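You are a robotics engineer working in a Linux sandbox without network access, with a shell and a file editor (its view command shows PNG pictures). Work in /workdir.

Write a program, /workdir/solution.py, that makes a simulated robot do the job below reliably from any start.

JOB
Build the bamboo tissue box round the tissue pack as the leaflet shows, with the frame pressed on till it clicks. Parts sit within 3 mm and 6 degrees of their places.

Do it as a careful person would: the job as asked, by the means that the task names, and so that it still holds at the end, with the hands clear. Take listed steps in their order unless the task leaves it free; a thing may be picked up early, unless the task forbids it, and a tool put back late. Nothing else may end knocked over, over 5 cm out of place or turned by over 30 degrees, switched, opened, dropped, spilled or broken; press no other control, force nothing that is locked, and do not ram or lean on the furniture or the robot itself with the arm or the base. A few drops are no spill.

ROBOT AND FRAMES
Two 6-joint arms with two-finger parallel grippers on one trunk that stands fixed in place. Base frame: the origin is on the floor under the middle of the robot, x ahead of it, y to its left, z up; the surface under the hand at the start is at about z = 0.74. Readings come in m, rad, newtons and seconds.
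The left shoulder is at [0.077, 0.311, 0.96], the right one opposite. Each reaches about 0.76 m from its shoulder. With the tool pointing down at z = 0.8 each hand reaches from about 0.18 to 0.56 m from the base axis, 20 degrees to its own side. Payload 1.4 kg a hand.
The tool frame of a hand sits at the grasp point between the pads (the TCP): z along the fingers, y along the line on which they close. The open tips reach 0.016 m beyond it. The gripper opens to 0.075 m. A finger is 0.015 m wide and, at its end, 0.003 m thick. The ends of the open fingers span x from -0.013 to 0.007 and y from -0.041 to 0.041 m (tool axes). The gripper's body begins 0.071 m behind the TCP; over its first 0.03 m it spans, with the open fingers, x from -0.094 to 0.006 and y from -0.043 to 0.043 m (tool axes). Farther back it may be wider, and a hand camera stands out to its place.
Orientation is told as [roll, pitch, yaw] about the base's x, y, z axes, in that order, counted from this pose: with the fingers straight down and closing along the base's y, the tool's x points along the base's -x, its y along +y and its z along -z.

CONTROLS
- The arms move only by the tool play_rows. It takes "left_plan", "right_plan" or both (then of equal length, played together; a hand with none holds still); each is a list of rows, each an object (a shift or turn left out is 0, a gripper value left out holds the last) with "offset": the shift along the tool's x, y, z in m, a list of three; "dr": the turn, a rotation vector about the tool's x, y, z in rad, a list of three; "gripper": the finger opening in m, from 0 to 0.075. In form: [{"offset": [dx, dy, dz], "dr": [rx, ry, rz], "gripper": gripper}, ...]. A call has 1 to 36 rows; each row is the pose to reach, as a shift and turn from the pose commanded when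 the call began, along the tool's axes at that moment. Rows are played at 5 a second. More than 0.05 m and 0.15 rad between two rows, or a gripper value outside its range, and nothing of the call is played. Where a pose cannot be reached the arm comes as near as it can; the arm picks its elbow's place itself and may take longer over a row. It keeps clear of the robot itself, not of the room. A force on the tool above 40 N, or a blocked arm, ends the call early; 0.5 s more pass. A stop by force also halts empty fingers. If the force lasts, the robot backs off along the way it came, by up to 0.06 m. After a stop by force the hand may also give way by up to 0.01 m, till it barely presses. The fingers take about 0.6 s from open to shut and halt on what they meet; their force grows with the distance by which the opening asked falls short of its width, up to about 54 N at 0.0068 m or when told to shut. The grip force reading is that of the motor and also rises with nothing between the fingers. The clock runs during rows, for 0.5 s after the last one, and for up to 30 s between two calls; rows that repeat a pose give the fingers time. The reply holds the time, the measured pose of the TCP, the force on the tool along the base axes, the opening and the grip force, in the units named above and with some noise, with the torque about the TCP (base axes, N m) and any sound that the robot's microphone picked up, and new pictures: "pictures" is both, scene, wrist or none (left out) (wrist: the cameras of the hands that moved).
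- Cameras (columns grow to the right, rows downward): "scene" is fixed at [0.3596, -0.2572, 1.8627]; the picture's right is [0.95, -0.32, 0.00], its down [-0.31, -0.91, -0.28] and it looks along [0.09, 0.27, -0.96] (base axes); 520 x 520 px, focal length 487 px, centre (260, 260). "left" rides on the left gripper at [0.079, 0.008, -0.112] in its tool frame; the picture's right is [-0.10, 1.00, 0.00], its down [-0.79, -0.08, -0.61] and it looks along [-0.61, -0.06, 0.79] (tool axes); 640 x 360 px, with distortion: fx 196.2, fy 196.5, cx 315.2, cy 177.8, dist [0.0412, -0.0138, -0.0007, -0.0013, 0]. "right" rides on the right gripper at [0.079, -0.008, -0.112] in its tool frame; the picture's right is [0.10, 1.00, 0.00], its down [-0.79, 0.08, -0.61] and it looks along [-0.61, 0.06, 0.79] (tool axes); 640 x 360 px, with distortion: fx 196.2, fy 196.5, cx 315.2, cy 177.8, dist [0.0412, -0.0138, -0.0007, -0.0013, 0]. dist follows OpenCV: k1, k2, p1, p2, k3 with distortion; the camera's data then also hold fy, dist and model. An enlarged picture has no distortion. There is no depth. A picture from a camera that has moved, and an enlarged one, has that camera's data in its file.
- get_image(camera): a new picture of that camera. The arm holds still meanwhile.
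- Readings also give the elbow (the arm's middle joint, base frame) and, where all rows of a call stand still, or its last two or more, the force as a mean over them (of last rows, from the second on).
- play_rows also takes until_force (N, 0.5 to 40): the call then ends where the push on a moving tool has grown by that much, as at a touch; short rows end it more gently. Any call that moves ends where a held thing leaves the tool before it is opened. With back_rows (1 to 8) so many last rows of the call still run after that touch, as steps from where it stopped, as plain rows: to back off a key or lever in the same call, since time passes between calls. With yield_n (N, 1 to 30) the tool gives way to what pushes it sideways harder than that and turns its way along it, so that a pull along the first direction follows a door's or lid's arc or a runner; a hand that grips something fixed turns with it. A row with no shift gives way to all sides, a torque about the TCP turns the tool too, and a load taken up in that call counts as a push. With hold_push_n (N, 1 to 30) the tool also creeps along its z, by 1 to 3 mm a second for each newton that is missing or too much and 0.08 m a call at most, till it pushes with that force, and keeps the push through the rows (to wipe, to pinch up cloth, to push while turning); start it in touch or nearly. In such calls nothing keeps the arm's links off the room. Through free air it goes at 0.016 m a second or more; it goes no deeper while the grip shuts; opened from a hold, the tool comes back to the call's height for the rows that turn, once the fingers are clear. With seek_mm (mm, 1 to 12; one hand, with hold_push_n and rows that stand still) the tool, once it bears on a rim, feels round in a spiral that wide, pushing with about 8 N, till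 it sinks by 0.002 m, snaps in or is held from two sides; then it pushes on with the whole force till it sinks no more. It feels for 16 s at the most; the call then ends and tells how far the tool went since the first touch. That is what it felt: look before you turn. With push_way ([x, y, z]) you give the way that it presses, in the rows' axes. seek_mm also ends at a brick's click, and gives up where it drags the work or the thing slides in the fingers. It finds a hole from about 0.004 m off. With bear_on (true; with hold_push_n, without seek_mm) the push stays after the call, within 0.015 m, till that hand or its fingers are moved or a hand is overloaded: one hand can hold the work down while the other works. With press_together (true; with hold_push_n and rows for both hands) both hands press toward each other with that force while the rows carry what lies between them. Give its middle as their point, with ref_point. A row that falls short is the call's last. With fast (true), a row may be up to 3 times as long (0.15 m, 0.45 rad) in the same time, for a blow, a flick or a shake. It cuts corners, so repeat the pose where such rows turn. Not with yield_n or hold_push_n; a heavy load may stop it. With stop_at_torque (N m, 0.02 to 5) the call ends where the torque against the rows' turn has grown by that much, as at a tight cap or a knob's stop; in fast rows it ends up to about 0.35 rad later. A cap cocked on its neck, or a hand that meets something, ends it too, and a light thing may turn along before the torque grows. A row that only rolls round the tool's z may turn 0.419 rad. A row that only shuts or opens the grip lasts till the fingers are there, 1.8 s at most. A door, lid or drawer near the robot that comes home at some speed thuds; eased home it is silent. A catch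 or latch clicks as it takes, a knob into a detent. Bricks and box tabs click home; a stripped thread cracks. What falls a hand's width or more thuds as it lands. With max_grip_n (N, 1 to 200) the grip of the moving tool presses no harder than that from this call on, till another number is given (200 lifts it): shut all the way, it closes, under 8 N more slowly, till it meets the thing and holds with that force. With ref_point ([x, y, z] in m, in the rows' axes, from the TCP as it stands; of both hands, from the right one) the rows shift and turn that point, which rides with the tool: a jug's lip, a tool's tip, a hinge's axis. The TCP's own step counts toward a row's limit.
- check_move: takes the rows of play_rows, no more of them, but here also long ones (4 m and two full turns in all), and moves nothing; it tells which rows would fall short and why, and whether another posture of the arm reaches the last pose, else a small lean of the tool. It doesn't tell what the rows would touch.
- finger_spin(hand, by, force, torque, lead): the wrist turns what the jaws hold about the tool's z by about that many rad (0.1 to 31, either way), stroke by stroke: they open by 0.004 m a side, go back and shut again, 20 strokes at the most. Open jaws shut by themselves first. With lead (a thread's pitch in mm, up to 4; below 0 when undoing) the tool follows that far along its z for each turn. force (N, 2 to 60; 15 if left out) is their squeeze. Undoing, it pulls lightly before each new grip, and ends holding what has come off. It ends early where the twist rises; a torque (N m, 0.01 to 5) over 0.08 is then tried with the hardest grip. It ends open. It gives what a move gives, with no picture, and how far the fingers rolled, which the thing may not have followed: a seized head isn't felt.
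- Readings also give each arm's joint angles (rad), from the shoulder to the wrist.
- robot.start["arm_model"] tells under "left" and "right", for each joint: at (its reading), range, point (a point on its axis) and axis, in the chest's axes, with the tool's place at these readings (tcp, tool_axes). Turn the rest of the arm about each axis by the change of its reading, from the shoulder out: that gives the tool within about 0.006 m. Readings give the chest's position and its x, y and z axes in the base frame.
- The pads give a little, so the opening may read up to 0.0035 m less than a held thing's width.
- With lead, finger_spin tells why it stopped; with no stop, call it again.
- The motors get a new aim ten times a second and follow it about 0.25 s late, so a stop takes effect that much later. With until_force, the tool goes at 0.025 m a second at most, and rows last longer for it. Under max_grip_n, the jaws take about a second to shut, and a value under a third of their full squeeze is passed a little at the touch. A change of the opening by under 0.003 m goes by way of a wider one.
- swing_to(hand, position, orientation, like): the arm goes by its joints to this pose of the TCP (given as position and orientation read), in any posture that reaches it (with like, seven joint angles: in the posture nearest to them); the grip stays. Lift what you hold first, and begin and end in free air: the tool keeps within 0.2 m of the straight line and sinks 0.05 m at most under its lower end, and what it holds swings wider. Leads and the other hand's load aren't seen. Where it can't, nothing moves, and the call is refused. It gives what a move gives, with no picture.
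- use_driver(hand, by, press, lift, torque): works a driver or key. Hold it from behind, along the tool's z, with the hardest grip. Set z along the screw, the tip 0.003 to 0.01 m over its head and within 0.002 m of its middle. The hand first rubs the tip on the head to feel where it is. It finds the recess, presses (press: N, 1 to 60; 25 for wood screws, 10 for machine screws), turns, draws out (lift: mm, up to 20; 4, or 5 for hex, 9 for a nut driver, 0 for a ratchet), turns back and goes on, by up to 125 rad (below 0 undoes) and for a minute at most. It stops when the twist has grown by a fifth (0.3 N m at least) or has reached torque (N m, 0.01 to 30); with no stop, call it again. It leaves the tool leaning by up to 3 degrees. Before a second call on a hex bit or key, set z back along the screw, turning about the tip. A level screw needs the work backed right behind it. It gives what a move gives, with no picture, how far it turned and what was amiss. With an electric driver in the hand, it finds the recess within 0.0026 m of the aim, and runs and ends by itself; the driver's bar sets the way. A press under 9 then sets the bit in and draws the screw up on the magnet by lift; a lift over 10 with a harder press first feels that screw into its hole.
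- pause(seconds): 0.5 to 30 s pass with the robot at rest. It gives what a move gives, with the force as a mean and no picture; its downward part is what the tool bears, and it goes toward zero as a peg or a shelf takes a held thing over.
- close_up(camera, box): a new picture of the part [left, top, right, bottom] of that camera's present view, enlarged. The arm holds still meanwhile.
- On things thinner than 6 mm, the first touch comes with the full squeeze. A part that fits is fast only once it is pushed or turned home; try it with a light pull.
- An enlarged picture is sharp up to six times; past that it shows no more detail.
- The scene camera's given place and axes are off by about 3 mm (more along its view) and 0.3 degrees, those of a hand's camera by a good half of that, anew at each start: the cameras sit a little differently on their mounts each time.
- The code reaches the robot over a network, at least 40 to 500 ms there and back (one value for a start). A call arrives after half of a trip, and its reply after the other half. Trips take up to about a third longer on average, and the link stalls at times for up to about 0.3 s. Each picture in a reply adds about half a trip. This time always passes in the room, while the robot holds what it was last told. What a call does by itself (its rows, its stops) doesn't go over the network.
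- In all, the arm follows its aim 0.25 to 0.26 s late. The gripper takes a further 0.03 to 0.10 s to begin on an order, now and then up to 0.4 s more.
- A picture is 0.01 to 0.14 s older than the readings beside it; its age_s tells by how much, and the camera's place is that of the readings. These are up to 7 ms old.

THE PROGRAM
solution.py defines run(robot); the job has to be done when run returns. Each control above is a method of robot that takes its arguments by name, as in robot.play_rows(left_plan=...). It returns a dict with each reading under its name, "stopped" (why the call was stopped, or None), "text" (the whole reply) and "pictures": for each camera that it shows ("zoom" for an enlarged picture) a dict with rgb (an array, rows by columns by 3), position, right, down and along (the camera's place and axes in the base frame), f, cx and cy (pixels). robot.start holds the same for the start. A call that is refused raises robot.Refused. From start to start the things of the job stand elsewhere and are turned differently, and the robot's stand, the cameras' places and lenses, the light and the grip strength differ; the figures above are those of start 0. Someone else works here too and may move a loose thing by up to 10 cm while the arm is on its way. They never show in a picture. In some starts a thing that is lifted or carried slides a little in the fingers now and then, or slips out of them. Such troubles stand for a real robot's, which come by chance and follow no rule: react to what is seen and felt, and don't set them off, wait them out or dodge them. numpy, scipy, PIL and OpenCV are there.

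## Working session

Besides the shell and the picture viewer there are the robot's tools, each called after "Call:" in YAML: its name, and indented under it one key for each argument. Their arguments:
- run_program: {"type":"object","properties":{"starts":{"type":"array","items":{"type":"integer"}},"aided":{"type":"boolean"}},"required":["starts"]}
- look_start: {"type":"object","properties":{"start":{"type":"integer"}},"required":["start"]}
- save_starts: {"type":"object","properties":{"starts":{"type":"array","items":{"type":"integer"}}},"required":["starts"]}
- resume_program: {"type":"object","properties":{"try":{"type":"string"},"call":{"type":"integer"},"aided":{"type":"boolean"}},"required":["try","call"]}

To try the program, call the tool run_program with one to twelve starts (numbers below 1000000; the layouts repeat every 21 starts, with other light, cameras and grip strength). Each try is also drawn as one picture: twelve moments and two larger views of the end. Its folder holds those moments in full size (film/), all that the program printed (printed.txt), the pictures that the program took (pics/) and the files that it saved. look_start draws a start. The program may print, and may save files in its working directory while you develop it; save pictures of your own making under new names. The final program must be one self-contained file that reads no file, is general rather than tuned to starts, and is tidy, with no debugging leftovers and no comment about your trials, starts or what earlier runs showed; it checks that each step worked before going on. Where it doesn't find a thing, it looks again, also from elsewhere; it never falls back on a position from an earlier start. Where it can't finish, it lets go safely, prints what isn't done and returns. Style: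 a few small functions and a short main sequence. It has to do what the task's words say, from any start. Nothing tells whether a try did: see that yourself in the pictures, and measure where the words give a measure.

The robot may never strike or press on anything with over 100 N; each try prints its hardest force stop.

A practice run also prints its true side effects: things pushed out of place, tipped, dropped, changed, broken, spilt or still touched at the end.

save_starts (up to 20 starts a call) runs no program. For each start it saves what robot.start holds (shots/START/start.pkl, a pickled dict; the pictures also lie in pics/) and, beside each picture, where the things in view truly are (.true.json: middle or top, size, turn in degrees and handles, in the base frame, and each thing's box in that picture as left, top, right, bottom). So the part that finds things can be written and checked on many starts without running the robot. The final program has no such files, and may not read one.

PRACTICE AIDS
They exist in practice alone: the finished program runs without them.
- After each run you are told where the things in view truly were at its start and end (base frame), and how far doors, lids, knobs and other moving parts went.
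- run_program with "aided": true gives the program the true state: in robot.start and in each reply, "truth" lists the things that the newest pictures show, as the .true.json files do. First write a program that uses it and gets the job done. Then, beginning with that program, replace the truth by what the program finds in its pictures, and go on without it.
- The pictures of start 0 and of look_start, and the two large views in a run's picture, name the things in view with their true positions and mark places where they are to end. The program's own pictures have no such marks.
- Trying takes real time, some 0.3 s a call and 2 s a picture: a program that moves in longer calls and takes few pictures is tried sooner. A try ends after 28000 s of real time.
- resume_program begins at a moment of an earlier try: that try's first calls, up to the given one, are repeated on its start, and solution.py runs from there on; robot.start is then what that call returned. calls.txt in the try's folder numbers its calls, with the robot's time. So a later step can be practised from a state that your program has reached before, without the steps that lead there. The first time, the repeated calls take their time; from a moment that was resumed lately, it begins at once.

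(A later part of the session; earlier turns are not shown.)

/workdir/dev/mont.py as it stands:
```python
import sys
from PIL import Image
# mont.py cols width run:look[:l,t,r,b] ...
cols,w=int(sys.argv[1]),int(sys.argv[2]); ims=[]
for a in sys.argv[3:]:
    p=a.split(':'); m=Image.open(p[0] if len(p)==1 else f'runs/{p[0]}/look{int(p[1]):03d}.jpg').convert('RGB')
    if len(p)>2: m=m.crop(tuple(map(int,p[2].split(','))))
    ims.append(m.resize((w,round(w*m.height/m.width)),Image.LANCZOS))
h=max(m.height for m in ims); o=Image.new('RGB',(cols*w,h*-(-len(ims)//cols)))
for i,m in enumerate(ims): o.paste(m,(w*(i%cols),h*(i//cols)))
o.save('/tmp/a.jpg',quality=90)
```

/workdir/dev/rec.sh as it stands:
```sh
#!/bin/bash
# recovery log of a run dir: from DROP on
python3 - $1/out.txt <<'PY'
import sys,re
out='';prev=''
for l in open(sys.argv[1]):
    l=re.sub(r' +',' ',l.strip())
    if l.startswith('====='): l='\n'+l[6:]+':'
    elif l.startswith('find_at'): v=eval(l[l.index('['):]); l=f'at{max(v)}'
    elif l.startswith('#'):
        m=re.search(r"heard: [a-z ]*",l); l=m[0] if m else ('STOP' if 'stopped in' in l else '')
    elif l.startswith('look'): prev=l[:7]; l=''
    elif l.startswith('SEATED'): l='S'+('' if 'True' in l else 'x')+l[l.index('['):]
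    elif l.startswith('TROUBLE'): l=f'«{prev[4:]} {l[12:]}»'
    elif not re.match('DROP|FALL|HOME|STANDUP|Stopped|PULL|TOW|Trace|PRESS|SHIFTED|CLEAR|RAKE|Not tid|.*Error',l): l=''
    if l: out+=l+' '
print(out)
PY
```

Call:
run_program:
  starts: [0,1,2,3,4,5,6,7,8,9,10,11]
  aided: true

```text
start 0: the program ran to its end; ended at 867 s after 436 calls; force stops 0; side effects: none; picture: runs/035_start0/film.png
truly, at the start (base frame, m): floor board middle [0.537, 0.045, 0.751], turned 155.0 degrees; grooved post middle [0.408, 0.348, 0.794], turned -77.0 degrees; grooved post middle [0.421, 0.294, 0.794], turned 13.0 degrees; grooved post middle [0.434, 0.241, 0.794], turned 13.0 degrees; grooved post middle [0.446, 0.187, 0.794], turned 103.0 degrees; short panel middle [0.464, -0.153, 0.783], turned -115.0 degrees; short panel middle [0.503, -0.17, 0.783], turned -115.0 degrees; long panel middle [0.541, -0.188, 0.783], turned -115.0 degrees; long panel middle [0.579, -0.205, 0.783], turned -115.0 degrees; tissue pack middle [0.717, 0.124, 0.765], turned 113.0 degrees; press plate middle [0.554, 0.342, 0.745], turned -4.0 degrees; slotted lid middle [0.758, -0.108, 0.747], turned 142.0 degrees; box frame middle [0.564, -0.369, 0.746], turned 174.0 degrees; post stand middle [0.427, 0.268, 0.749], turned -77.0 degrees; panel rack middle [0.522, -0.179, 0.75], turned -115.0 degrees
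truly, at the end (base frame, m): floor board middle [0.294, -0.003, 0.751], turned -135.0 degrees; grooved post middle [0.284, -0.083, 0.792], turned -135.0 degrees; grooved post middle [0.373, 0.008, 0.792], turned -44.0 degrees; grooved post middle [0.304, 0.077, 0.792], turned 45.0 degrees; grooved post middle [0.214, -0.014, 0.792], turned 135.0 degrees; short panel middle [0.464, -0.153, 0.783], turned -115.0 degrees; short panel middle [0.503, -0.17, 0.783], turned -115.0 degrees; long panel middle [0.541, -0.188, 0.783], turned -115.0 degrees; long panel middle [0.579, -0.205, 0.783], turned -115.0 degrees; tissue pack middle [0.294, -0.003, 0.781], turned 46.0 degrees; press plate middle [0.554, 0.342, 0.745], turned -4.0 degrees; slotted lid middle [0.758, -0.108, 0.747], turned 142.0 degrees; box frame middle [0.564, -0.369, 0.746], turned 174.0 degrees

start 1: the program ran to its end; ended at 686 s after 307 calls; force stops 0; side effects: none; picture: runs/035_start1/film.png
truly, at the start (base frame, m): floor board middle [0.604, -0.033, 0.751], turned 111.0 degrees; grooved post middle [0.478, 0.292, 0.794], turned -102.0 degrees; grooved post middle [0.466, 0.238, 0.794], turned -12.0 degrees; grooved post middle [0.455, 0.184, 0.794], turned -12.0 degrees; grooved post middle [0.443, 0.13, 0.794], turned 78.0 degrees; short panel middle [0.412, -0.225, 0.783], turned -88.0 degrees; short panel middle [0.454, -0.224, 0.783], turned -88.0 degrees; long panel middle [0.496, -0.222, 0.783], turned -88.0 degrees; long panel middle [0.538, -0.22, 0.783], turned -88.0 degrees; tissue pack middle [0.737, -0.093, 0.765], turned 89.0 degrees; press plate middle [0.749, 0.349, 0.745], turned -169.0 degrees; slotted lid middle [0.708, 0.226, 0.747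], turned 93.0 degrees; box frame middle [0.583, -0.405, 0.746], turned -85.0 degrees; panel rack middle [0.475, -0.223, 0.75], turned -88.0 degrees; post stand middle [0.461, 0.211, 0.749], turned -102.0 degrees
truly, at the end (base frame, m): floor board middle [0.3, 0.0, 0.751], turned -135.0 degrees; grooved post middle [0.478, 0.292, 0.794], turned -102.0 degrees; grooved post middle [0.466, 0.238, 0.794], turned -12.0 degrees; grooved post middle [0.454, 0.177, 0.804], turned -103.0 degrees; grooved post middle [0.289, -0.08, 0.792], turned -135.0 degrees; short panel middle [0.412, -0.225, 0.783], turned -88.0 degrees; short panel middle [0.454, -0.224, 0.783], turned -88.0 degrees; long panel middle [0.496, -0.222, 0.783], turned -88.0 degrees; long panel middle [0.538, -0.22, 0.783], turned -88.0 degrees; tissue pack middle [0.3, 0.0, 0.781], turned 45.0 degrees; press plate middle [0.749, 0.349, 0.745], turned -169.0 degrees; slotted lid middle [0.708, 0.226, 0.747], turned 93.0 degrees; box frame middle [0.583, -0.405, 0.746], turned -85.0 degrees

start 2: the program ran to its end; ended at 974 s after 609 calls; force stops 0; side effects: none; picture: runs/035_start2/film.png
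truly, at the start (base frame, m): floor board middle [0.474, -0.057, 0.751], turned 163.0 degrees; grooved post middle [0.599, 0.261, 0.794], turned -126.0 degrees; grooved post middle [0.567, 0.217, 0.794], turned -36.0 degrees; grooved post middle [0.534, 0.172, 0.794], turned -36.0 degrees; grooved post middle [0.502, 0.127, 0.794], turned 54.0 degrees; short panel middle [0.401, -0.255, 0.783], turned -76.0 degrees; short panel middle [0.441, -0.245, 0.783], turned -76.0 degrees; long panel middle [0.482, -0.235, 0.783], turned -76.0 degrees; long panel middle [0.523, -0.225, 0.783], turned -76.0 degrees; tissue pack middle [0.678, -0.143, 0.765], turned 47.0 degrees; press plate middle [0.711, 0.251, 0.745], turned 101.0 degrees; slotted lid middle [0.759, 0.066, 0.747], turned -88.0 degrees; box frame middle [0.575, -0.442, 0.746], turned -40.0 degrees; panel rack middle [0.462, -0.24, 0.75], turned -76.0 degrees; post stand middle [0.55, 0.194, 0.749], turned -126.0 degrees
truly, at the end (base frame, m): floor board middle [0.297, -0.005, 0.751], turned -135.0 degrees; grooved post middle [0.508, 0.138, 0.768], turned -91.0 degrees; grooved post middle [0.308, 0.075, 0.792], turned 45.0 degrees; grooved post middle [0.377, 0.006, 0.792], turned -45.0 degrees; grooved post middle [0.286, -0.085, 0.792], turned -135.0 degrees; short panel middle [0.401, -0.255, 0.783], turned -76.0 degrees; short panel middle [0.441, -0.245, 0.783], turned -76.0 degrees; long panel middle [0.482, -0.235, 0.783], turned -76.0 degrees; long panel middle [0.523, -0.225, 0.783], turned -76.0 degrees; tissue pack middle [0.297, -0.005, 0.781], turned 45.0 degrees; press plate middle [0.711, 0.251, 0.745], turned 101.0 degrees; slotted lid middle [0.663, 0.044, 0.747], turned -101.0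 degrees; box frame middle [0.575, -0.442, 0.746], turned -40.0 degrees

start 3: the program ran to its end; ended at 705 s after 384 calls; force stops 0; side effects: none; picture: runs/035_start3/film.png
truly, at the start (base frame, m): floor board middle [0.401, 0.035, 0.751], turned 2.0 degrees; grooved post middle [0.443, 0.337, 0.794], turned -124.0 degrees; grooved post middle [0.413, 0.291, 0.794], turned -34.0 degrees; grooved post middle [0.382, 0.245, 0.794], turned -34.0 degrees; grooved post middle [0.352, 0.199, 0.794], turned 56.0 degrees; short panel middle [0.476, -0.187, 0.783], turned -98.0 degrees; short panel middle [0.517, -0.193, 0.783], turned -98.0 degrees; long panel middle [0.559, -0.199, 0.783], turned -98.0 degrees; long panel middle [0.6, -0.205, 0.783], turned -98.0 degrees; tissue pack middle [0.615, 0.457, 0.765], turned 98.0 degrees; press plate middle [0.586, 0.324, 0.745], turned 4.0 degrees; slotted lid middle [0.694, 0.028, 0.747], turned -40.0 degrees; box frame middle [0.527, -0.429, 0.746], turned 5.0 degrees; post stand middle [0.397, 0.268, 0.749], turned -124.0 degrees; panel rack middle [0.538, -0.196, 0.75], turned -98.0 degrees
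truly, at the end (base frame, m): floor board middle [0.298, -0.001, 0.751], turned 45.0 degrees; grooved post middle [0.218, -0.011, 0.792], turned 135.0 degrees; grooved post middle [0.308, 0.079, 0.792], turned 45.0 degrees; grooved post middle [0.377, 0.01, 0.792], turned -45.0 degrees; grooved post middle [0.287, -0.081, 0.792], turned -135.0 degrees; short panel middle [0.476, -0.187, 0.783], turned -98.0 degrees; short panel middle [0.517, -0.193, 0.783], turned -98.0 degrees; long panel middle [0.559, -0.199, 0.783], turned -98.0 degrees; long panel middle [0.6, -0.205, 0.783], turned -98.0 degrees; tissue pack middle [0.298, -0.001, 0.781], turned -135.0 degrees; press plate middle [0.586, 0.324, 0.745], turned 4.0 degrees; slotted lid middle [0.654, -0.037, 0.747], turned -10.0 degrees; box frame middle [0.527, -0.429, 0.746], turned 5.0 degrees

start 4: the program ran to its end; ended at 682 s after 388 calls; force stops 0; side effects: none; picture: runs/035_start4/film.png
truly, at the start (base frame, m): floor board middle [0.432, 0.122, 0.751], turned -53.0 degrees; grooved post middle [0.524, 0.434, 0.794], turned -84.0 degrees; grooved post middle [0.53, 0.38, 0.794], turned 6.0 degrees; grooved post middle [0.536, 0.325, 0.794], turned 6.0 degrees; grooved post middle [0.542, 0.27, 0.794], turned 96.0 degrees; short panel middle [0.558, -0.085, 0.783], turned -115.0 degrees; short panel middle [0.596, -0.103, 0.783], turned -115.0 degrees; long panel middle [0.634, -0.121, 0.783], turned -115.0 degrees; long panel middle [0.672, -0.139, 0.783], turned -115.0 degrees; tissue pack middle [0.394, 0.316, 0.765], turned -4.0 degrees; press plate middle [0.71, 0.482, 0.745], turned 139.0 degrees; slotted lid middle [0.631, 0.074, 0.747], turned -107.0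 degrees; box frame middle [0.504, -0.316, 0.746], turned -98.0 degrees; panel rack middle [0.615, -0.112, 0.75], turned -115.0 degrees; post stand middle [0.533, 0.352, 0.749], turned -84.0 degrees
truly, at the end (base frame, m): floor board middle [0.3, 0.012, 0.751], turned 45.0 degrees; grooved post middle [0.29, -0.068, 0.792], turned -135.0 degrees; grooved post middle [0.38, 0.022, 0.792], turned -45.0 degrees; grooved post middle [0.311, 0.092, 0.792], turned 45.0 degrees; grooved post middle [0.221, 0.001, 0.792], turned 135.0 degrees; short panel middle [0.558, -0.085, 0.783], turned -115.0 degrees; short panel middle [0.596, -0.103, 0.783], turned -115.0 degrees; long panel middle [0.634, -0.121, 0.783], turned -115.0 degrees; long panel middle [0.672, -0.139, 0.783], turned -115.0 degrees; tissue pack middle [0.301, 0.011, 0.781], turned 45.0 degrees; press plate middle [0.71, 0.482, 0.745], turned 139.0 degrees; slotted lid middle [0.631, 0.074, 0.747], turned -107.0 degrees; box frame middle [0.504, -0.316, 0.746], turned -98.0 degrees

start 5: the program ran to its end; ended at 627 s after 365 calls; force stops 0; side effects: none; picture: runs/035_start5/film.png
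truly, at the start (base frame, m): floor board middle [0.478, 0.133, 0.751], turned -118.0 degrees; grooved post middle [0.356, 0.436, 0.794], turned -65.0 degrees; grooved post middle [0.379, 0.386, 0.794], turned 25.0 degrees; grooved post middle [0.403, 0.336, 0.794], turned 25.0 degrees; grooved post middle [0.426, 0.286, 0.794], turned 115.0 degrees; short panel middle [0.515, -0.116, 0.783], turned -81.0 degrees; short panel middle [0.556, -0.11, 0.783], turned -81.0 degrees; long panel middle [0.598, -0.103, 0.783], turned -81.0 degrees; long panel middle [0.639, -0.097, 0.783], turned -81.0 degrees; tissue pack middle [0.634, 0.312, 0.765], turned -115.0 degrees; press plate middle [0.527, 0.406, 0.745], turned -102.0 degrees; slotted lid middle [0.664, 0.164, 0.747], turned 84.0 degrees; box frame middle [0.546, -0.289, 0.746], turned 7.0 degrees; post stand middle [0.391, 0.361, 0.749], turned -65.0 degrees
truly, at the end (base frame, m): floor board middle [0.3, 0.0, 0.751], turned -135.0 degrees; grooved post middle [0.22, -0.011, 0.792], turned 135.0 degrees; grooved post middle [0.289, -0.08, 0.792], turned -135.0 degrees; grooved post middle [0.38, 0.01, 0.792], turned -45.0 degrees; grooved post middle [0.311, 0.079, 0.792], turned 45.0 degrees; short panel middle [0.515, -0.116, 0.783], turned -81.0 degrees; short panel middle [0.556, -0.11, 0.783], turned -81.0 degrees; long panel middle [0.598, -0.103, 0.783], turned -81.0 degrees; long panel middle [0.639, -0.097, 0.783], turned -81.0 degrees; tissue pack middle [0.301, 0.001, 0.781], turned -135.0 degrees; press plate middle [0.527, 0.406, 0.745], turned -102.0 degrees; slotted lid middle [0.664, 0.164, 0.747], turned 84.0 degrees; box frame middle [0.546, -0.289, 0.746], turned 7.0 degrees

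start 6: the program ran to its end; ended at 679 s after 371 calls; force stops 0; side effects: none; picture: runs/035_start6/film.png
truly, at the start (base frame, m): floor board middle [0.368, -0.034, 0.751], turned -152.0 degrees; grooved post middle [0.444, 0.27, 0.794], turned -103.0 degrees; grooved post middle [0.431, 0.217, 0.794], turned -13.0 degrees; grooved post middle [0.419, 0.163, 0.794], turned -13.0 degrees; grooved post middle [0.406, 0.11, 0.794], turned 77.0 degrees; short panel middle [0.412, -0.275, 0.783], turned -76.0 degrees; short panel middle [0.453, -0.265, 0.783], turned -76.0 degrees; long panel middle [0.493, -0.255, 0.783], turned -76.0 degrees; long panel middle [0.534, -0.245, 0.783], turned -76.0 degrees; tissue pack middle [0.645, 0.097, 0.765], turned 43.0 degrees; press plate middle [0.604, 0.245, 0.745], turned -12.0 degrees; slotted lid middle [0.623, -0.041, 0.747], turned -22.0 degrees; box frame middle [0.423, -0.499, 0.746], turned -74.0 degrees; panel rack middle [0.473, -0.26, 0.75], turned -76.0 degrees; post stand middle [0.425, 0.19, 0.749], turned -103.0 degrees
truly, at the end (base frame, m): floor board middle [0.305, 0.007, 0.751], turned -135.0 degrees; grooved post middle [0.445, 0.262, 0.796], turned -103.0 degrees; grooved post middle [0.292, 0.102, 0.75], turned 132.0 degrees; grooved post middle [0.385, 0.018, 0.792], turned -45.0 degrees; grooved post middle [0.294, -0.073, 0.792], turned -135.0 degrees; short panel middle [0.412, -0.275, 0.783], turned -76.0 degrees; short panel middle [0.453, -0.265, 0.783], turned -76.0 degrees; long panel middle [0.493, -0.255, 0.783], turned -76.0 degrees; long panel middle [0.534, -0.245, 0.783], turned -76.0 degrees; tissue pack middle [0.305, 0.006, 0.781], turned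 45.0 degrees; press plate middle [0.604, 0.245, 0.745], turned -12.0 degrees; slotted lid middle [0.623, -0.041, 0.747], turned -22.0 degrees; box frame middle [0.423, -0.499, 0.746], turned -74.0 degrees

start 7: the program ran to its end; ended at 1044 s after 525 calls; force stops 0; side effects: none; picture: runs/035_start7/film.png
truly, at the start (base frame, m): floor board middle [0.396, 0.004, 0.751], turned -155.0 degrees; grooved post middle [0.444, 0.332, 0.794], turned -75.0 degrees; grooved post middle [0.458, 0.279, 0.794], turned 15.0 degrees; grooved post middle [0.473, 0.226, 0.794], turned 15.0 degrees; grooved post middle [0.487, 0.173, 0.794], turned 105.0 degrees; short panel middle [0.457, -0.237, 0.783], turned -70.0 degrees; short panel middle [0.496, -0.222, 0.783], turned -70.0 degrees; long panel middle [0.536, -0.208, 0.783], turned -70.0 degrees; long panel middle [0.575, -0.193, 0.783], turned -70.0 degrees; tissue pack middle [0.604, -0.031, 0.765], turned 96.0 degrees; press plate middle [0.72, 0.333, 0.745], turned -80.0 degrees; slotted lid middle [0.755, 0.088, 0.747], turned -57.0 degrees; box frame middle [0.753, -0.174, 0.746], turned 88.0 degrees; post stand middle [0.466, 0.252, 0.749], turned -75.0 degrees; panel rack middle [0.516, -0.215, 0.75], turned -70.0 degrees
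truly, at the end (base frame, m): floor board middle [0.307, 0.008, 0.751], turned -135.0 degrees; grooved post middle [0.297, -0.072, 0.792], turned -135.0 degrees; grooved post middle [0.317, 0.088, 0.792], turned 45.0 degrees; grooved post middle [0.386, 0.019, 0.792], turned -44.0 degrees; grooved post middle [0.227, -0.003, 0.792], turned 136.0 degrees; short panel middle [0.457, -0.237, 0.783], turned -70.0 degrees; short panel middle [0.496, -0.222, 0.783], turned -70.0 degrees; long panel middle [0.536, -0.208, 0.783], turned -70.0 degrees; long panel middle [0.575, -0.193, 0.783], turned -70.0 degrees; tissue pack middle [0.307, 0.009, 0.781], turned -135.0 degrees; press plate middle [0.72, 0.333, 0.745], turned -80.0 degrees; slotted lid middle [0.708, 0.166, 0.747], turned -59.0 degrees; box frame middle [0.753, -0.174, 0.746], turned 88.0 degrees

start 8: the program ran to its end; ended at 836 s after 422 calls; force stops 0; side effects: none; picture: runs/035_start8/film.png
truly, at the start (base frame, m): floor board middle [0.734, 0.1, 0.751], turned 27.0 degrees; grooved post middle [0.496, 0.303, 0.794], turned -97.0 degrees; grooved post middle [0.49, 0.248, 0.794], turned -7.0 degrees; grooved post middle [0.483, 0.193, 0.794], turned -7.0 degrees; grooved post middle [0.476, 0.139, 0.794], turned 83.0 degrees; short panel middle [0.492, -0.158, 0.783], turned -110.0 degrees; short panel middle [0.531, -0.172, 0.783], turned -110.0 degrees; long panel middle [0.571, -0.187, 0.783], turned -110.0 degrees; long panel middle [0.61, -0.201, 0.783], turned -110.0 degrees; tissue pack middle [0.576, 0.363, 0.765], turned -95.0 degrees; press plate middle [0.374, -0.01, 0.745], turned 161.0 degrees; slotted lid middle [0.751, -0.166, 0.747], turned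 -26.0 degrees; box frame middle [0.449, -0.389, 0.746], turned -109.0 degrees; post stand middle [0.486, 0.221, 0.749], turned -97.0 degrees
truly, at the end (base frame, m): floor board middle [0.301, 0.004, 0.751], turned 45.0 degrees; grooved post middle [0.221, -0.007, 0.792], turned 136.0 degrees; grooved post middle [0.311, 0.084, 0.792], turned 45.0 degrees; grooved post middle [0.38, 0.014, 0.792], turned -45.0 degrees; grooved post middle [0.29, -0.077, 0.792], turned -135.0 degrees; short panel middle [0.492, -0.158, 0.783], turned -110.0 degrees; short panel middle [0.531, -0.172, 0.783], turned -110.0 degrees; long panel middle [0.571, -0.187, 0.783], turned -110.0 degrees; long panel middle [0.61, -0.201, 0.783], turned -110.0 degrees; tissue pack middle [0.301, 0.005, 0.781], turned -135.0 degrees; press plate middle [0.379, -0.195, 0.745], turned -180.0 degrees; slotted lid middle [0.751, -0.166, 0.747], turned -26.0 degrees; box frame middle [0.449, -0.389, 0.746], turned -109.0 degrees

start 9: the program ran to its end; ended at 732 s after 387 calls; force stops 0; side effects: none; picture: runs/035_start9/film.png
truly, at the start (base frame, m): floor board middle [0.519, 0.055, 0.751], turned -9.0 degrees; grooved post middle [0.39, 0.372, 0.794], turned -108.0 degrees; grooved post middle [0.373, 0.32, 0.794], turned -18.0 degrees; grooved post middle [0.356, 0.268, 0.794], turned -18.0 degrees; grooved post middle [0.339, 0.216, 0.794], turned 72.0 degrees; short panel middle [0.469, -0.148, 0.783], turned -93.0 degrees; short panel middle [0.511, -0.15, 0.783], turned -93.0 degrees; long panel middle [0.553, -0.152, 0.783], turned -93.0 degrees; long panel middle [0.595, -0.154, 0.783], turned -93.0 degrees; tissue pack middle [0.703,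 0.236, 0.765], turned -89.0 degrees; press plate middle [0.669, 0.443, 0.745], turned 174.0 degrees; slotted lid middle [0.566, 0.249, 0.747], turned 65.0 degrees; box frame middle [0.486, -0.352, 0.746], turned -141.0 degrees; post stand middle [0.364, 0.294, 0.749], turned -108.0 degrees; panel rack middle [0.532, -0.151, 0.75], turned -93.0 degrees
truly, at the end (base frame, m): floor board middle [0.308, -0.003, 0.751], turned 45.0 degrees; grooved post middle [0.228, -0.013, 0.792], turned 135.0 degrees; grooved post middle [0.318, 0.077, 0.792], turned 45.0 degrees; grooved post middle [0.388, 0.008, 0.792], turned -45.0 degrees; grooved post middle [0.297, -0.083, 0.792], turned -135.0 degrees; short panel middle [0.469, -0.148, 0.783], turned -93.0 degrees; short panel middle [0.511, -0.15, 0.783], turned -93.0 degrees; long panel middle [0.553, -0.152, 0.783], turned -93.0 degrees; long panel middle [0.595, -0.154, 0.783], turned -93.0 degrees; tissue pack middle [0.308, -0.003, 0.781], turned 45.0 degrees; press plate middle [0.669, 0.443, 0.745], turned 174.0 degrees; slotted lid middle [0.566, 0.249, 0.747], turned 65.0 degrees; box frame middle [0.486, -0.352, 0.746], turned -141.0 degrees

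start 10: the program ran to its end; ended at 646 s after 391 calls; force stops 0; side effects: none; picture: runs/035_start10/film.png
truly, at the start (base frame, m): floor board middle [0.36, 0.062, 0.751], turned -177.0 degrees; grooved post middle [0.37, 0.327, 0.794], turned -65.0 degrees; grooved post middle [0.393, 0.277, 0.794], turned 25.0 degrees; grooved post middle [0.416, 0.227, 0.794], turned 25.0 degrees; grooved post middle [0.439, 0.177, 0.794], turned 115.0 degrees; short panel middle [0.452, -0.095, 0.783], turned -90.0 degrees; short panel middle [0.494, -0.095, 0.783], turned -90.0 degrees; long panel middle [0.536, -0.095, 0.783], turned -90.0 degrees; long panel middle [0.578, -0.095, 0.783], turned -90.0 degrees; tissue pack middle [0.6, 0.29, 0.765], turned -84.0 degrees; press plate middle [0.643, 0.446, 0.745], turned 46.0 degrees; slotted lid middle [0.552, 0.065, 0.747], turned -105.0 degrees; box frame middle [0.486, -0.278, 0.746], turned 83.0 degrees; post stand middle [0.405, 0.252, 0.749], turned -65.0 degrees; panel rack middle [0.515, -0.095, 0.75], turned -90.0 degrees
truly, at the end (base frame, m): floor board middle [0.308, 0.007, 0.751], turned -135.0 degrees; grooved post middle [0.297, -0.072, 0.792], turned -135.0 degrees; grooved post middle [0.388, 0.018, 0.792], turned -45.0 degrees; grooved post middle [0.319, 0.088, 0.792], turned 45.0 degrees; grooved post middle [0.228, -0.003, 0.792], turned 135.0 degrees; short panel middle [0.452, -0.095, 0.783], turned -90.0 degrees; short panel middle [0.494, -0.095, 0.783], turned -90.0 degrees; long panel middle [0.536, -0.095, 0.783], turned -90.0 degrees; long panel middle [0.578, -0.095, 0.783], turned -90.0 degrees; tissue pack middle [0.309, 0.008, 0.781], turned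 45.0 degrees; press plate middle [0.643, 0.446, 0.745], turned 46.0 degrees; slotted lid middle [0.552, 0.065, 0.747], turned -105.0 degrees; box frame middle [0.486, -0.278, 0.746], turned 83.0 degrees

start 11: the program ran to its end; ended at 588 s after 345 calls; force stops 0; side effects: none; picture: runs/035_start11/film.png
truly, at the start (base frame, m): floor board middle [0.372, 0.042, 0.751], turned 107.0 degrees; grooved post middle [0.398, 0.44, 0.794], turned -95.0 degrees; grooved post middle [0.393, 0.385, 0.794], turned -5.0 degrees; grooved post middle [0.388, 0.33, 0.794], turned -5.0 degrees; grooved post middle [0.384, 0.275, 0.794], turned 85.0 degrees; short panel middle [0.501, -0.084, 0.783], turned -85.0 degrees; short panel middle [0.543, -0.08, 0.783], turned -85.0 degrees; long panel middle [0.584, -0.076, 0.783], turned -85.0 degrees; long panel middle [0.626, -0.073, 0.783], turned -85.0 degrees; tissue pack middle [0.527, 0.404, 0.765], turned -11.0 degrees; press plate middle [0.686, 0.436, 0.745], turned 125.0 degrees; slotted lid middle [0.557, 0.188, 0.747], turned -13.0 degrees; box frame middle [0.607, -0.268, 0.746], turned -162.0 degrees; post stand middle [0.391, 0.357, 0.749], turned -95.0 degrees; panel rack middle [0.564, -0.078, 0.75], turned -85.0 degrees
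truly, at the end (base frame, m): floor board middle [0.302, -0.005, 0.751], turned -135.0 degrees; grooved post middle [0.223, -0.015, 0.792], turned 135.0 degrees; grooved post middle [0.313, 0.075, 0.792], turned 45.0 degrees; grooved post middle [0.382, 0.005, 0.792], turned -45.0 degrees; grooved post middle [0.291, -0.085, 0.792], turned -135.0 degrees; short panel middle [0.501, -0.084, 0.783], turned -85.0 degrees; short panel middle [0.543, -0.08, 0.783], turned -85.0 degrees; long panel middle [0.584, -0.076, 0.783], turned -85.0 degrees; long panel middle [0.626, -0.073, 0.783], turned -85.0 degrees; tissue pack middle [0.303, -0.005, 0.781], turned 45.0 degrees; press plate middle [0.686, 0.436, 0.745], turned 125.0 degrees; slotted lid middle [0.557, 0.188, 0.747], turned -13.0 degrees; box frame middle [0.607, -0.268, 0.746], turned -162.0 degrees
```

```bash
cd /workdir && cp dev/solution_034.py solution.py; grep -h "^FALL" runs/035_start{0,3,4,5,7,8,9,10,11}/out.txt | sed 's/  */ /g'| cut -c1-110; for s in 1 2 6; do echo "#### $s"; dev/rec.sh runs/035_start$s | grep "^post" | cut -c1-330; done
```

```text
FALL 1 True true [453. 400. 750.] tilt 90 sep 115 err [4. 3. 0.] from drop 137
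FALL 2 True true [420. 294. 794.] tilt 0 sep 52 err [ 6. 3. 10.] from drop 8
FALL 3 True true [349. 285. 750.] tilt 90 sep 146 err [4. 3. 0.] from drop 100
FALL 4 False true [370. 88. 786.] tilt 0 sep 62 err [-7. -8. 0.] from drop 10
FALL 5 False true [370. 88. 786.] tilt 0 sep 62 err [-7. -8. 0.] from drop 10
FALL 1 True true [351. 199. 794.] tilt 0 sep 61 err [ 2. 3. 10.] from drop 4
FALL 2 True true [427. 88. 750.] tilt 90 sep 212 err [2. 3. 0.] from drop 44
FALL 3 True true [413. 291. 794.] tilt 0 sep 58 err [1. 2. 0.] from drop 10
FALL 4 True true [443. 337. 794.] tilt 0 sep 287 err [1. 4. 0.] from drop 28
FALL 1 True true [524. 434. 794.] tilt 0 sep 63 err [ 0. -9. 10.] from drop 9
FALL 2 True true [461. 307. 750.] tilt 90 sep 88 err [ 0. -10. 0.] from drop 51
FALL 3 False true [490. 288. 786.] tilt 0 sep 61 err [ -7. -21. 0.] from drop 21
FALL 4 False true [490. 288. 786.] tilt 0 sep 61 err [ -7. -21. 0.] from drop 21
FALL 5 True true [490. 288. 786.] tilt 0 sep 80 err [-1. -9. -3.] from drop 8
FALL 6 True true [493. 238. 787.] tilt 0 sep 42 err [ -1. -10. -1.] from drop 31
FALL 1 True true [415. 305. 768.] tilt 90 sep 34 err [2. 2. 0.] from drop 16
FALL 2 True true [415. 305. 768.] tilt 90 sep 34 err [ 4. 0. -3.] from drop 4
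FALL 3 True true [380. 386. 794.] tilt 0 sep 54 err [ 3. 2. 10.] from drop 4
FALL 4 True true [415. 305. 768.] tilt 90 sep 34 err [ 2. 1. -1.] from drop 3
FALL 5 True true [402. 336. 794.] tilt 0 sep 42 err [2. 2. 0.] from drop 22
FALL 6 True true [415. 305. 768.] tilt 90 sep 34 err [2. 1. 0.] from drop 3
FALL 7 True true [415. 306. 768.] tilt 90 sep 43 err [ 2. 1. -1.] from drop 3
FALL 8 True true [426. 286. 794.] tilt 0 sep 35 err [ 1. 2. 10.] from drop 3
FALL 1 True true [514. 317. 756.] tilt 100 sep 84 err [-2. -8. -6.] from drop 66
FALL 2 True true [462. 280. 794.] tilt 0 sep 62 err [-6. -9. 10.] from drop 10
FALL 3 True true [351. 124. 755.] tilt 98 sep 145 err [-5. -8. -5.] from drop 58
FALL 4 True true [351. 124. 755.] tilt 98 sep 144 err [-6. -8. 0.] from drop 9
FALL 5 True true [428. 78. 750.] tilt 90 sep 113 err [-5. -9. 0.] from drop 69
FALL 6 True true [488. 173. 794.] tilt 0 sep 193 err [-4. -9. 10.] from drop 10
FALL 1 True true [476. 139. 794.] tilt 0 sep 52 err [ 2. -5. 10.] from drop 5
FALL 2 True true [483. 193. 794.] tilt 0 sep 54 err [ 4. -4. 10.] from drop 5
FALL 3 True true [490. 248. 794.] tilt 0 sep 54 err [ 3. -3. 10.] from drop 4
FALL 4 True true [413. 155. 750.] tilt 90 sep 132 err [ 2. -3. 0.] from drop 42
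FALL 1 True true [339. 216. 794.] tilt 0 sep 54 err [-6. -1. 10.] from drop 5
FALL 2 True true [355. 268. 794.] tilt 0 sep 55 err [-7. 1. 0.] from drop 16
FALL 3 True true [432. 295. 756.] tilt 100 sep 101 err [-8. 2. -6.] from drop 68
FALL 4 True true [392. 372. 794.] tilt 0 sep 305 err [-12. 0. 10.] from drop 11
FALL 1 True true [370. 327. 794.] tilt 0 sep 58 err [-7. -6. 10.] from drop 9
FALL 2 True true [394. 277. 794.] tilt 0 sep 57 err [-9. -5. 10.] from drop 10
FALL 3 True true [379. 160. 786.] tilt 0 sep 56 err [-10. -12. 0.] from drop 15
FALL 4 True true [359. 134. 750.] tilt 90 sep 82 err [-6. -6. 0.] from drop 40
FALL 1 True true [383. 275. 794.] tilt 0 sep 62 err [-1. 6. 10.] from drop 6
FALL 2 True true [389. 330. 794.] tilt 0 sep 62 err [-2. 7. 0.] from drop 17
FALL 3 True true [394. 385. 794.] tilt 0 sep 61 err [-2. 5. 10.] from drop 6
FALL 4 True true [403. 502. 759.] tilt 103 sep 433 err [ 3. 4. -9.] from drop 87
#### 1
post: DROP post 3 «035 post slipped out» at(0.88, 9) FALL 1 True true [443. 131. 794.] tilt 0 sep 56 err [ 0. 0. 10.] from drop 1 
post: S[ 0.4 -0.2 -1.8 -0.2 1.2 0.5] 
post: DROP post 3 heard: thud «044 post slipped out» at(0.28, 6) at(0.49, 3) at(0.34, 6) FALL 2 True true [410. 195. 761.] tilt 109 sep 81 err [ 1. 4. -11.] from drop 47 
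post: STANDUP left 0.5 True -0.7 SHIFTED post «052 post does not go in» «052 ay up» «052 ay up» «052 ay up» «052 ay up» Stopped, as no way up. Not done: post, post, post. STOP STOP 
#### 2
post: RAKE lid (array([-105.29, -28.21, 0. ]), 0.8) DROP post 4 heard: thud «029 post slipped out» at(0.13, 2) at(0.52, 11) at(0.89, 1) FALL 1 True true [502. 127. 794.] tilt 0 sep 61 err [5. 4. 0.] from drop 25 
post: RAKE lid (array([-105.29, -28.21, 0. ]), 0.8) S[ 0.4 -0. -1.8 -0.2 1.1 0.4] 
post: DROP post 0 «041 post slipped out» at(0.67, 4) at(0.45, 10) at(0.87, 1) FALL 2 True true [535. 172. 794.] tilt 0 sep 61 err [4. 3. 0.] from drop 6 
post: S[ 0.3 -0.4 -1. -0.8 0.3 0.4] 
post: DROP post 10 heard: thud «050 post slipped out» at(0.14, 1) at(0.4, 2) at(0.24, 6) FALL 3 True true [546. 83. 750.] tilt 90 sep 186 err [5. 3. 0.] from drop 86 
post: STANDUP left 1.1 False -0.85 STANDUP left 0.5 True -0.92 S[ 0.5 -1.2 0.3 0.1 0.1 0.2] S[-0.1 0.2 0.1 -0.4 -0.4 0.5] 
post: DROP post 10 heard: thud «069 post slipped out» at(0.21, 5) at(0.17, 1) at(0.29, 4) FALL 4 True true [452. 110. 762.] tilt 104 sep 127 err [ 5. 2. -12.] from drop 47 
post: STANDUP left 0.5 True -0.7 «077 post does not go in» 
post: STANDUP left 0.0 True -1.0 «082 post does not go in» 
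post: STANDUP left 0.0 True -1.0 «087 post does not go in» 
post: STANDUP left 0.0 True -1.0 SHIFTED post Sx[ 0. 0. -0. 0. 0. -0.] Sx[ 0. 0. -0. 0. 0. -0.] «091 post does not sit in its place» at(0.32, 3) at(0.17, 2) at(0.43, 3) FALL 5 True true [508. 138. 768.] tilt 90 sep 183 err [4. 2. 0.] from drop 6 
post: STANDUP left 0.5 False -0.96 «092 post has been moved» at(0.9, 6) FALL 6 True true [508. 138. 768.] tilt 90 sep 183 err [ 7. 5. -7.] from drop 9 
post: «092 post has fallen over and cannot be set up» Stopped, as the post has fallen over and cannot be set up. Not done: post. 
#### 6
post: DROP post 3 «029 post slipped out» at(0.86, 3) FALL 1 True true [406. 109. 794.] tilt 0 sep 50 err [-3. -6. 10.] from drop 6 
post: S[ 0.1 -0.3 -0.1 -0.3 0.5 -0.1] 
post: DROP post 0 «038 post slipped out» at(0.87, 3) FALL 2 True true [419. 163. 794.] tilt 0 sep 50 err [-4. -6. 10.] from drop 7 
post: S[ 0.8 -0.4 -1.5 -0.4 -0.2 0.2] 
post: DROP post 10 heard: thud «047 post slipped out» at(0.09, 1) at(0.49, 6) at(0.26, 4) FALL 3 True true [292. 102. 750.] tilt 90 sep 134 err [-4. -6. 0.] from drop 103 
post: DROP post 3 heard: thud «050 post slipped out» at(0.92, 6) FALL 4 True true [292. 102. 750.] tilt 90 sep 134 err [-4. -6. 0.] from drop 6 at(0.49, 4) at(0.5, 6) at(0.47, 2) FALL 5 False true [445. 262. 796.] tilt 12 sep 232 err [-5. 3. 8.] from drop 6 at(0.36, 3) at(0.5, 6) at(0.48, 2) FALL 6 False true [445. 262. 796.] ti
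post: «050 post has fallen over and cannot be set up» at(0.92, 6) FALL 7 True true [292. 102. 750.] tilt 90 sep 134 err [-4. -6. 0.] from drop 6 at(0.39, 3) at(0.5, 6) at(0.44, 2) FALL 8 True true [445. 262. 796.] tilt 12 sep 232 err [-101. -288. -30.] from drop 6 
post: «050 post has fallen over and cannot be set up» at(0.92, 6) FALL 9 True true [445. 262. 796.] tilt 12 sep 259 err [-157. -166. -46.] from drop 227 at(0.51, 5) at(0.46, 6) at(0.47, 2) FALL 10 True true [445. 262. 796.] tilt 12 sep 232 err [-101. -288. -30.] from drop 305 
post: «050 post has fallen over and cannot be set up» at(0.93, 6) FALL 11 True true [445. 262. 796.] tilt 12 sep 259 err [-157. -166. -46.] from drop 227 at(0.52, 5) at(0.49, 6) at(0.46, 2) FALL 12 False true [445. 262. 796.] tilt 12 sep 232 err [-101. -288. -30.] from drop 305 at(0.49, 1) at(0.42, 6) at(0.48, 2) FALL 13 False t
post: «050 post has fallen over and cannot be set up» Stopped, as the post has fallen over and cannot be set up. Not done: post, post. 
```

```bash
cd /workdir && awk '/FALL 2 /,/Stopped/' runs/035_start1/out.txt | grep -v "^    #\|tried\|still\|SURVEY" | sed 's/  */ /g' | cut -c1-190 | head -50; echo; awk '/FALL 2 /,0' runs/035_start1/out.txt | grep "^    #" | tail -14 | sed 's/  */ /g'| cut -c1-200;  awk '/FALL 4 /,/FALL 5/' runs/035_start2/out.txt | grep -v "^    #\|tried\|still\|SURVEY" | sed 's/  */ /g' | cut -c1-190 | head -22; python3 dev/mont.py 3 640 035_start1:46 035_start1:47 035_start1:49 035_start2:71 035_start2:72 035_start2:74
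```

```text
FALL 2 True true [410. 195. 761.] tilt 109 sep 81 err [ 1. 4. -11.] from drop 47
===== post
STANDUP left 0.5 True -0.7
 look045 l tool [-0.9 0.4 -0.6 -0. -0. 0. ] | post 0.60/24 [ 0.6 -4.1 9.3 -0.1 -0.6 -2. ]
 look046 l tool [ 0.1 0. 0.3 0.1 -0.1 0.1] | post 0.68/82 [ -1.3 -1. 5.9 -3.8 -10. -1. ]
grooves [0.97 0.73 0.7 0.93] [0.8 0.47 0.18 0.46]
grooves [0.67 0.42 0.53 0.71] [0.45 0.18 0.33 0.76]
 at [-0.3 1. -0.2 0.1 0. 0.3] post 0.9 0
 wide post 0.75 0.73 5.8 [-1.8 -0.1 0.2 -0.2 -2.5 0.1]
 look047 l tool [ 0.6 -0. -0.5 0. 0. 0.1] | post 0.75/46 [-0.2 -0. 1. -0.4 -2.1 0.1] || inhand true [-4.5 -1.4 12.1] est [-2.5 -0.1 15.5] tilt 109
grooves [0.81 0.63 0.55 0.74] [0.71 0.41 0.05 0.35]
grooves [0.52 0.41 0.45 0.57] [0.21 0.03 0.23 0.52]
 wide post 0.82 0.87 5.0 [-3.4 -0.1 -2.5 -0.2 -4.9 -0.1]
 look048 l tool [ 0.4 0. 0.3 -0.5 -0.3 -0.2] | stand 0.96/54 [-0.1 0.3 0. 0. 0. 0.8] | post 0.82/43 [-0.2 -0.2 0.3 -1.5 0.3 -0.1] || inhand true [-6.2 0.1 10.7] est [-2. -0.1 15.6] tilt 7
 wide post 0.79 0.91 8.4 [-3.7 -0.2 -2.4 -0.2 -5.2 -0.1]
SHIFTED post
 look049 l tool [-0.1 0.3 0.3 -0.2 -0. 0. ] | stand 0.96/55 [-0. -0.1 0. -0. 0. 0. ] | post 0.91/40 [-1. -4.2 -0.9 -5.1 0.9 -0.1] || inhand true [-6.6 0.9 10.7] est [-4.1 -0.3 15.2] tilt 7
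 down 3 top 8.0 off [0. 0. 0.] [ 1.5 -0.1 7.8 0.2 -0.8 -0.5] [-2.5 1.1 3.5]
 down 3 top 7.8 off [0.5 0.5 0.1] [ 0.8 0.4 7.7 0.2 -0.4 0. ] [-1.5 1.6 3.5]
 down 3 top 7.5 off [ 0.3 0.2 -0.2] [ 1.5 0.1 7.4 -0.2 -0.6 -0.6] [-0.1 -0.5 3.4]
 wide post 0.87 0.93 2.2 [-2.5 0.1 -3.5 -0.1 -3.2 -0. ]
 look050 l tool [-0.2 0.1 -0.3 -0. 0. 0. ] | stand 0.96/48 [-0. 0.1 0. -0. -0. 0. ] | post 0.87/41 [-0. -0. -0.1 -0.1 0. -0.1] || inhand true [-6.6 0.7 10.8] est [-4.1 -0.3 15.3] tilt 3
 down 3 top 7.7 off [ 0.5 -1.3 -0.1] [ 1.3 -1.6 7.6 0.3 -0.4 0.2] [-2.4 2. 3.1]
 down 3 top 7.3 off [ 1.4 -0.4 -0. ] [ 2. 0.2 7.2 0.2 -0.4 -0.2] [-0.9 -0.5 3.4]
 down 3 top 7.6 off [ 1.7 -0.2 -0.2] [ 1.7 0.1 7.5 0.1 -0.5 -0.4] [-0.7 -0.3 4. ]
 wide post 0.89 0.89 -0.4 [-0.4 0. 0.8 -0.1 -0. -0. ]
 look051 l tool [ 0.1 0.4 -0.1 -0. -0. 0.1] | stand 0.96/48 [-0. -0.2 0. 0. -0. -0. ] | post 0.89/40 [ 0.1 0.1 -0.1 0. -0.1 -0.1] || inhand true [-5.8 0.7 10. ] est [-4.1 -0.3 15.3] tilt 3
 down 3 top 7.6 off [-0.6 0.1 0.2] [-0.1 -0. 7.5 0.2 -0.3 0.3] [-1.8 1. 2.2]
 down 3 top 7.3 off [ 2. -0.7 -0.4] [ 2.5 -0.2 7.2 -0. -0.5 -0.5] [-1.8 0.6 3.7]
 down 3 top 7.6 off [ 1.9 -1.2 0.2] [ 1.3 -1.5 7.5 0.2 -0.3 0.2] [ 0.6 -0.5 4.1]
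 wide post 0.88 0.93 2.1 [-2.4 0.1 -3.5 -0. -3.2 0. ]
 look052 l tool [ 0.2 0.7 -0.2 0. 0. 0.1] | stand 0.96/47 [-0.1 -0.2 0. -0. -0. -0.1] | post 0.88/41 [ 0.1 -0. -0.1 -0.1 0. -0.1] || inhand true [-5.7 0.7 10.8] est [-4.2 -0.2 15.3] tilt 3
 down 3 top 7.2 off [ 0.2 1.6 -0.4] [ 0.5 1.5 7.1 0.1 -0.5 -0.5] [0.8 0.5 3.4]
 down 3 top 7.5 off [-1.2 0.3 0.2] [-0.2 0.1 7.4 0. -0.9 0.1] [-0.2 -0.6 2.8]
 down 3 top 7.9 off [-2.3 0.6 -0.3] [-2.6 0.3 7.7 0.3 -0.6 -0.1] [ 2.5 -1.7 3. ]
TROUBLE the post does not go in
TROUBLE no way up
TROUBLE no way up
TROUBLE no way up
TROUBLE no way up
Stopped, as no way up. Not done: post, post, post.

 #294 t658.5 play_ l n1 [0.4513, 0.1673, 0.8184] F [-3.6, 4.6, 0.7] gap 0.0193 51.0 
 #295 t660.1 play_ l n3 [0.4518, 0.1676, 0.8144] F [-0.2, -0.6, 2.8] gap 0.0193 50.9 
 #296 t661.9 play_ l n4 [0.4517, 0.1668, 0.8209] F [4.0, -3.8, -2.3] gap 0.0193 51.2 
 #297 t663.1 play_ l n1 [0.4517, 0.1683, 0.8211] F [2.2, -1.7, -0.7] gap 0.0193 50.8 
 #298 t664.3 play_ l n1 [0.4512, 0.1659, 0.8201] F [1.7, -0.2, -0.3] gap 0.0193 51.2 
 #299 t665.9 play_ l n3 [0.4514, 0.1654, 0.8148] F [2.5, -1.7, 3.0] gap 0.0193 51.0 
 #300 t667.7 play_ l n4 [0.4504, 0.1657, 0.8221] F [2.7, -1.6, -2.2] gap 0.0193 51.2 
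 #301 t669.8 play_ l n6 {'until_force': 8} [0.4513, 0.1659, 0.8157] F [4.4, -4.2, -2.5] gap 0.0193 50.6 ["stopped in row 5 (left hand): the force on the tool changed by as much as was asked; the comma
 #302 t671.6 play_ l n5 {'until_force': 8} [0.4512, 0.1664, 0.8153] F [3.5, -4.1, -0.7] gap 0.0193 50.8 ["stopped in row 4 (left hand): the force on the tool changed by as much as was asked; the comma
 #303 t673.0 play_ l n1 [0.45, 0.1662, 0.8137] F [2.4, -2.1, -0.2] gap 0.0363 0.0 
 #304 t674.6 play_ l n3 [0.4495, 0.167, 0.8423] F [3.0, -2.4, -0.3] gap 0.0363 0.1 
 #305 t682.8 play_ l n36 [0.0103, 0.5829, 0.9685] F [-0.8, 3.0, 0.1] gap 0.0363 0.1 
 #306 t684.3 play_ l n3 [-0.0042, 0.5774, 0.9694] F [-0.6, 1.7, -0.6] gap 0.0363 0.2 
 #307 t685.5 swing l n0 [-0.0043, 0.5793, 0.9722] F [0.0, -2.4, -1.1] gap 0.0363 0.1 
FALL 4 True true [452. 110. 762.] tilt 104 sep 127 err [ 5. 2. -12.] from drop 47
===== post
STANDUP left 0.5 True -0.7
 look070 l tool [-0.3 -0.6 0.5 -0. -0.1 -0.4] | post 0.72/24 [-5.7 -1. 14. -0. 2.6 -1.2]
 look071 l tool [-0.1 0.2 0.3 -0.1 0.1 -0.1] | post 0.55/79 [ 4.6 -1.4 3.3 -9.2 -3.1 -1.1]
grooves [0.56 0.52 0.51 0.55] [0.36 0.06 0.14 0.35]
grooves [0.48 0.46 0.45 0.48] [0.41 0.19 0.17 0.39]
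 at [ 0. 0.2 0.2 0.1 0. -0.3] post 0.1 0
 wide post 0.46 0.44 1.2 [ 0.5 -0.1 -0.8 0. -1.5 0. ]
 wide post 0.46 0.72 22.1 [ -4. 0.4 -2.9 0.3 -14.6 -1.2]
 look072 l tool [-0.1 -0.1 -0.7 0.2 0.1 0. ] | post 0.46/50 [-0.3 -0.1 -0. -0.1 -0.9 0.1] || inhand true [ 3.5 -4.3 12.5] est [-1.3 -0.1 15.1] tilt 111
grooves [0.47 0.5 0.49 0.49] [0.3 0.42 0.22 0.24]
grooves [0.45 0.48 0.48 0.45] [0.18 0.21 0.37 0.28]
 wide post 0.53 0.61 5.0 [-1. -0.1 -5.6 0. -4.3 0. ]
 wide post 0.53 0.6 -0.9 [ 0.2 -0.2 -7.1 0.6 -2.8 -0.3]
 look073 l tool [ 1.1 0.5 -0.9 -0.3 -0.3 0.3] | stand 0.94/75 [-2.2 -0.3 0. 0. -0. -0.4] | post 0.53/44 [-0.2 0. 0.4 -0.8 0.3 0.1] || inhand true [-4. -2.4 10. ] est [-1.5 -0.3 14.9] tilt 19
 wide post 0.48 0.56 3.7 [-0.4 -0.1 0.8 -0. -1.1 -0.1]
 wide post 0.48 0.68 8.6 [-6.9 0.2 -7.7 -0. -9.5 -0.2]
 look074 l tool [ 0.2 0.4 -0.4 -0.1 -0.1 0. ] | stand 0.94/82 [-0.2 -0.2 0. -0. -0. -0. ] | post 0.48/40 [ 0. 0.1 0. 0.1 -0.1 0. ] || inhand true [-3.8 -2.3 9.5] est [-2. -0. 14.8] tilt 19
 down 3 top 5.9 off [0. 0. 0.] [ 0.2 -0.2 5.8 0.2 0. 0.2] [-0.7 0. 1.2]
 down -2 top 5.9 off [0. 0. 0.] [0.3 2. 5.6 1.4 0.1 0.1] [-0.7 -1. 4.6]
 down 3 top 5.7 off [-0.3 0.4 -0.1] [-0.7 0.9 5.7 0.1 0.1 -0.2] [-0.6 0.5 2.4]
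```

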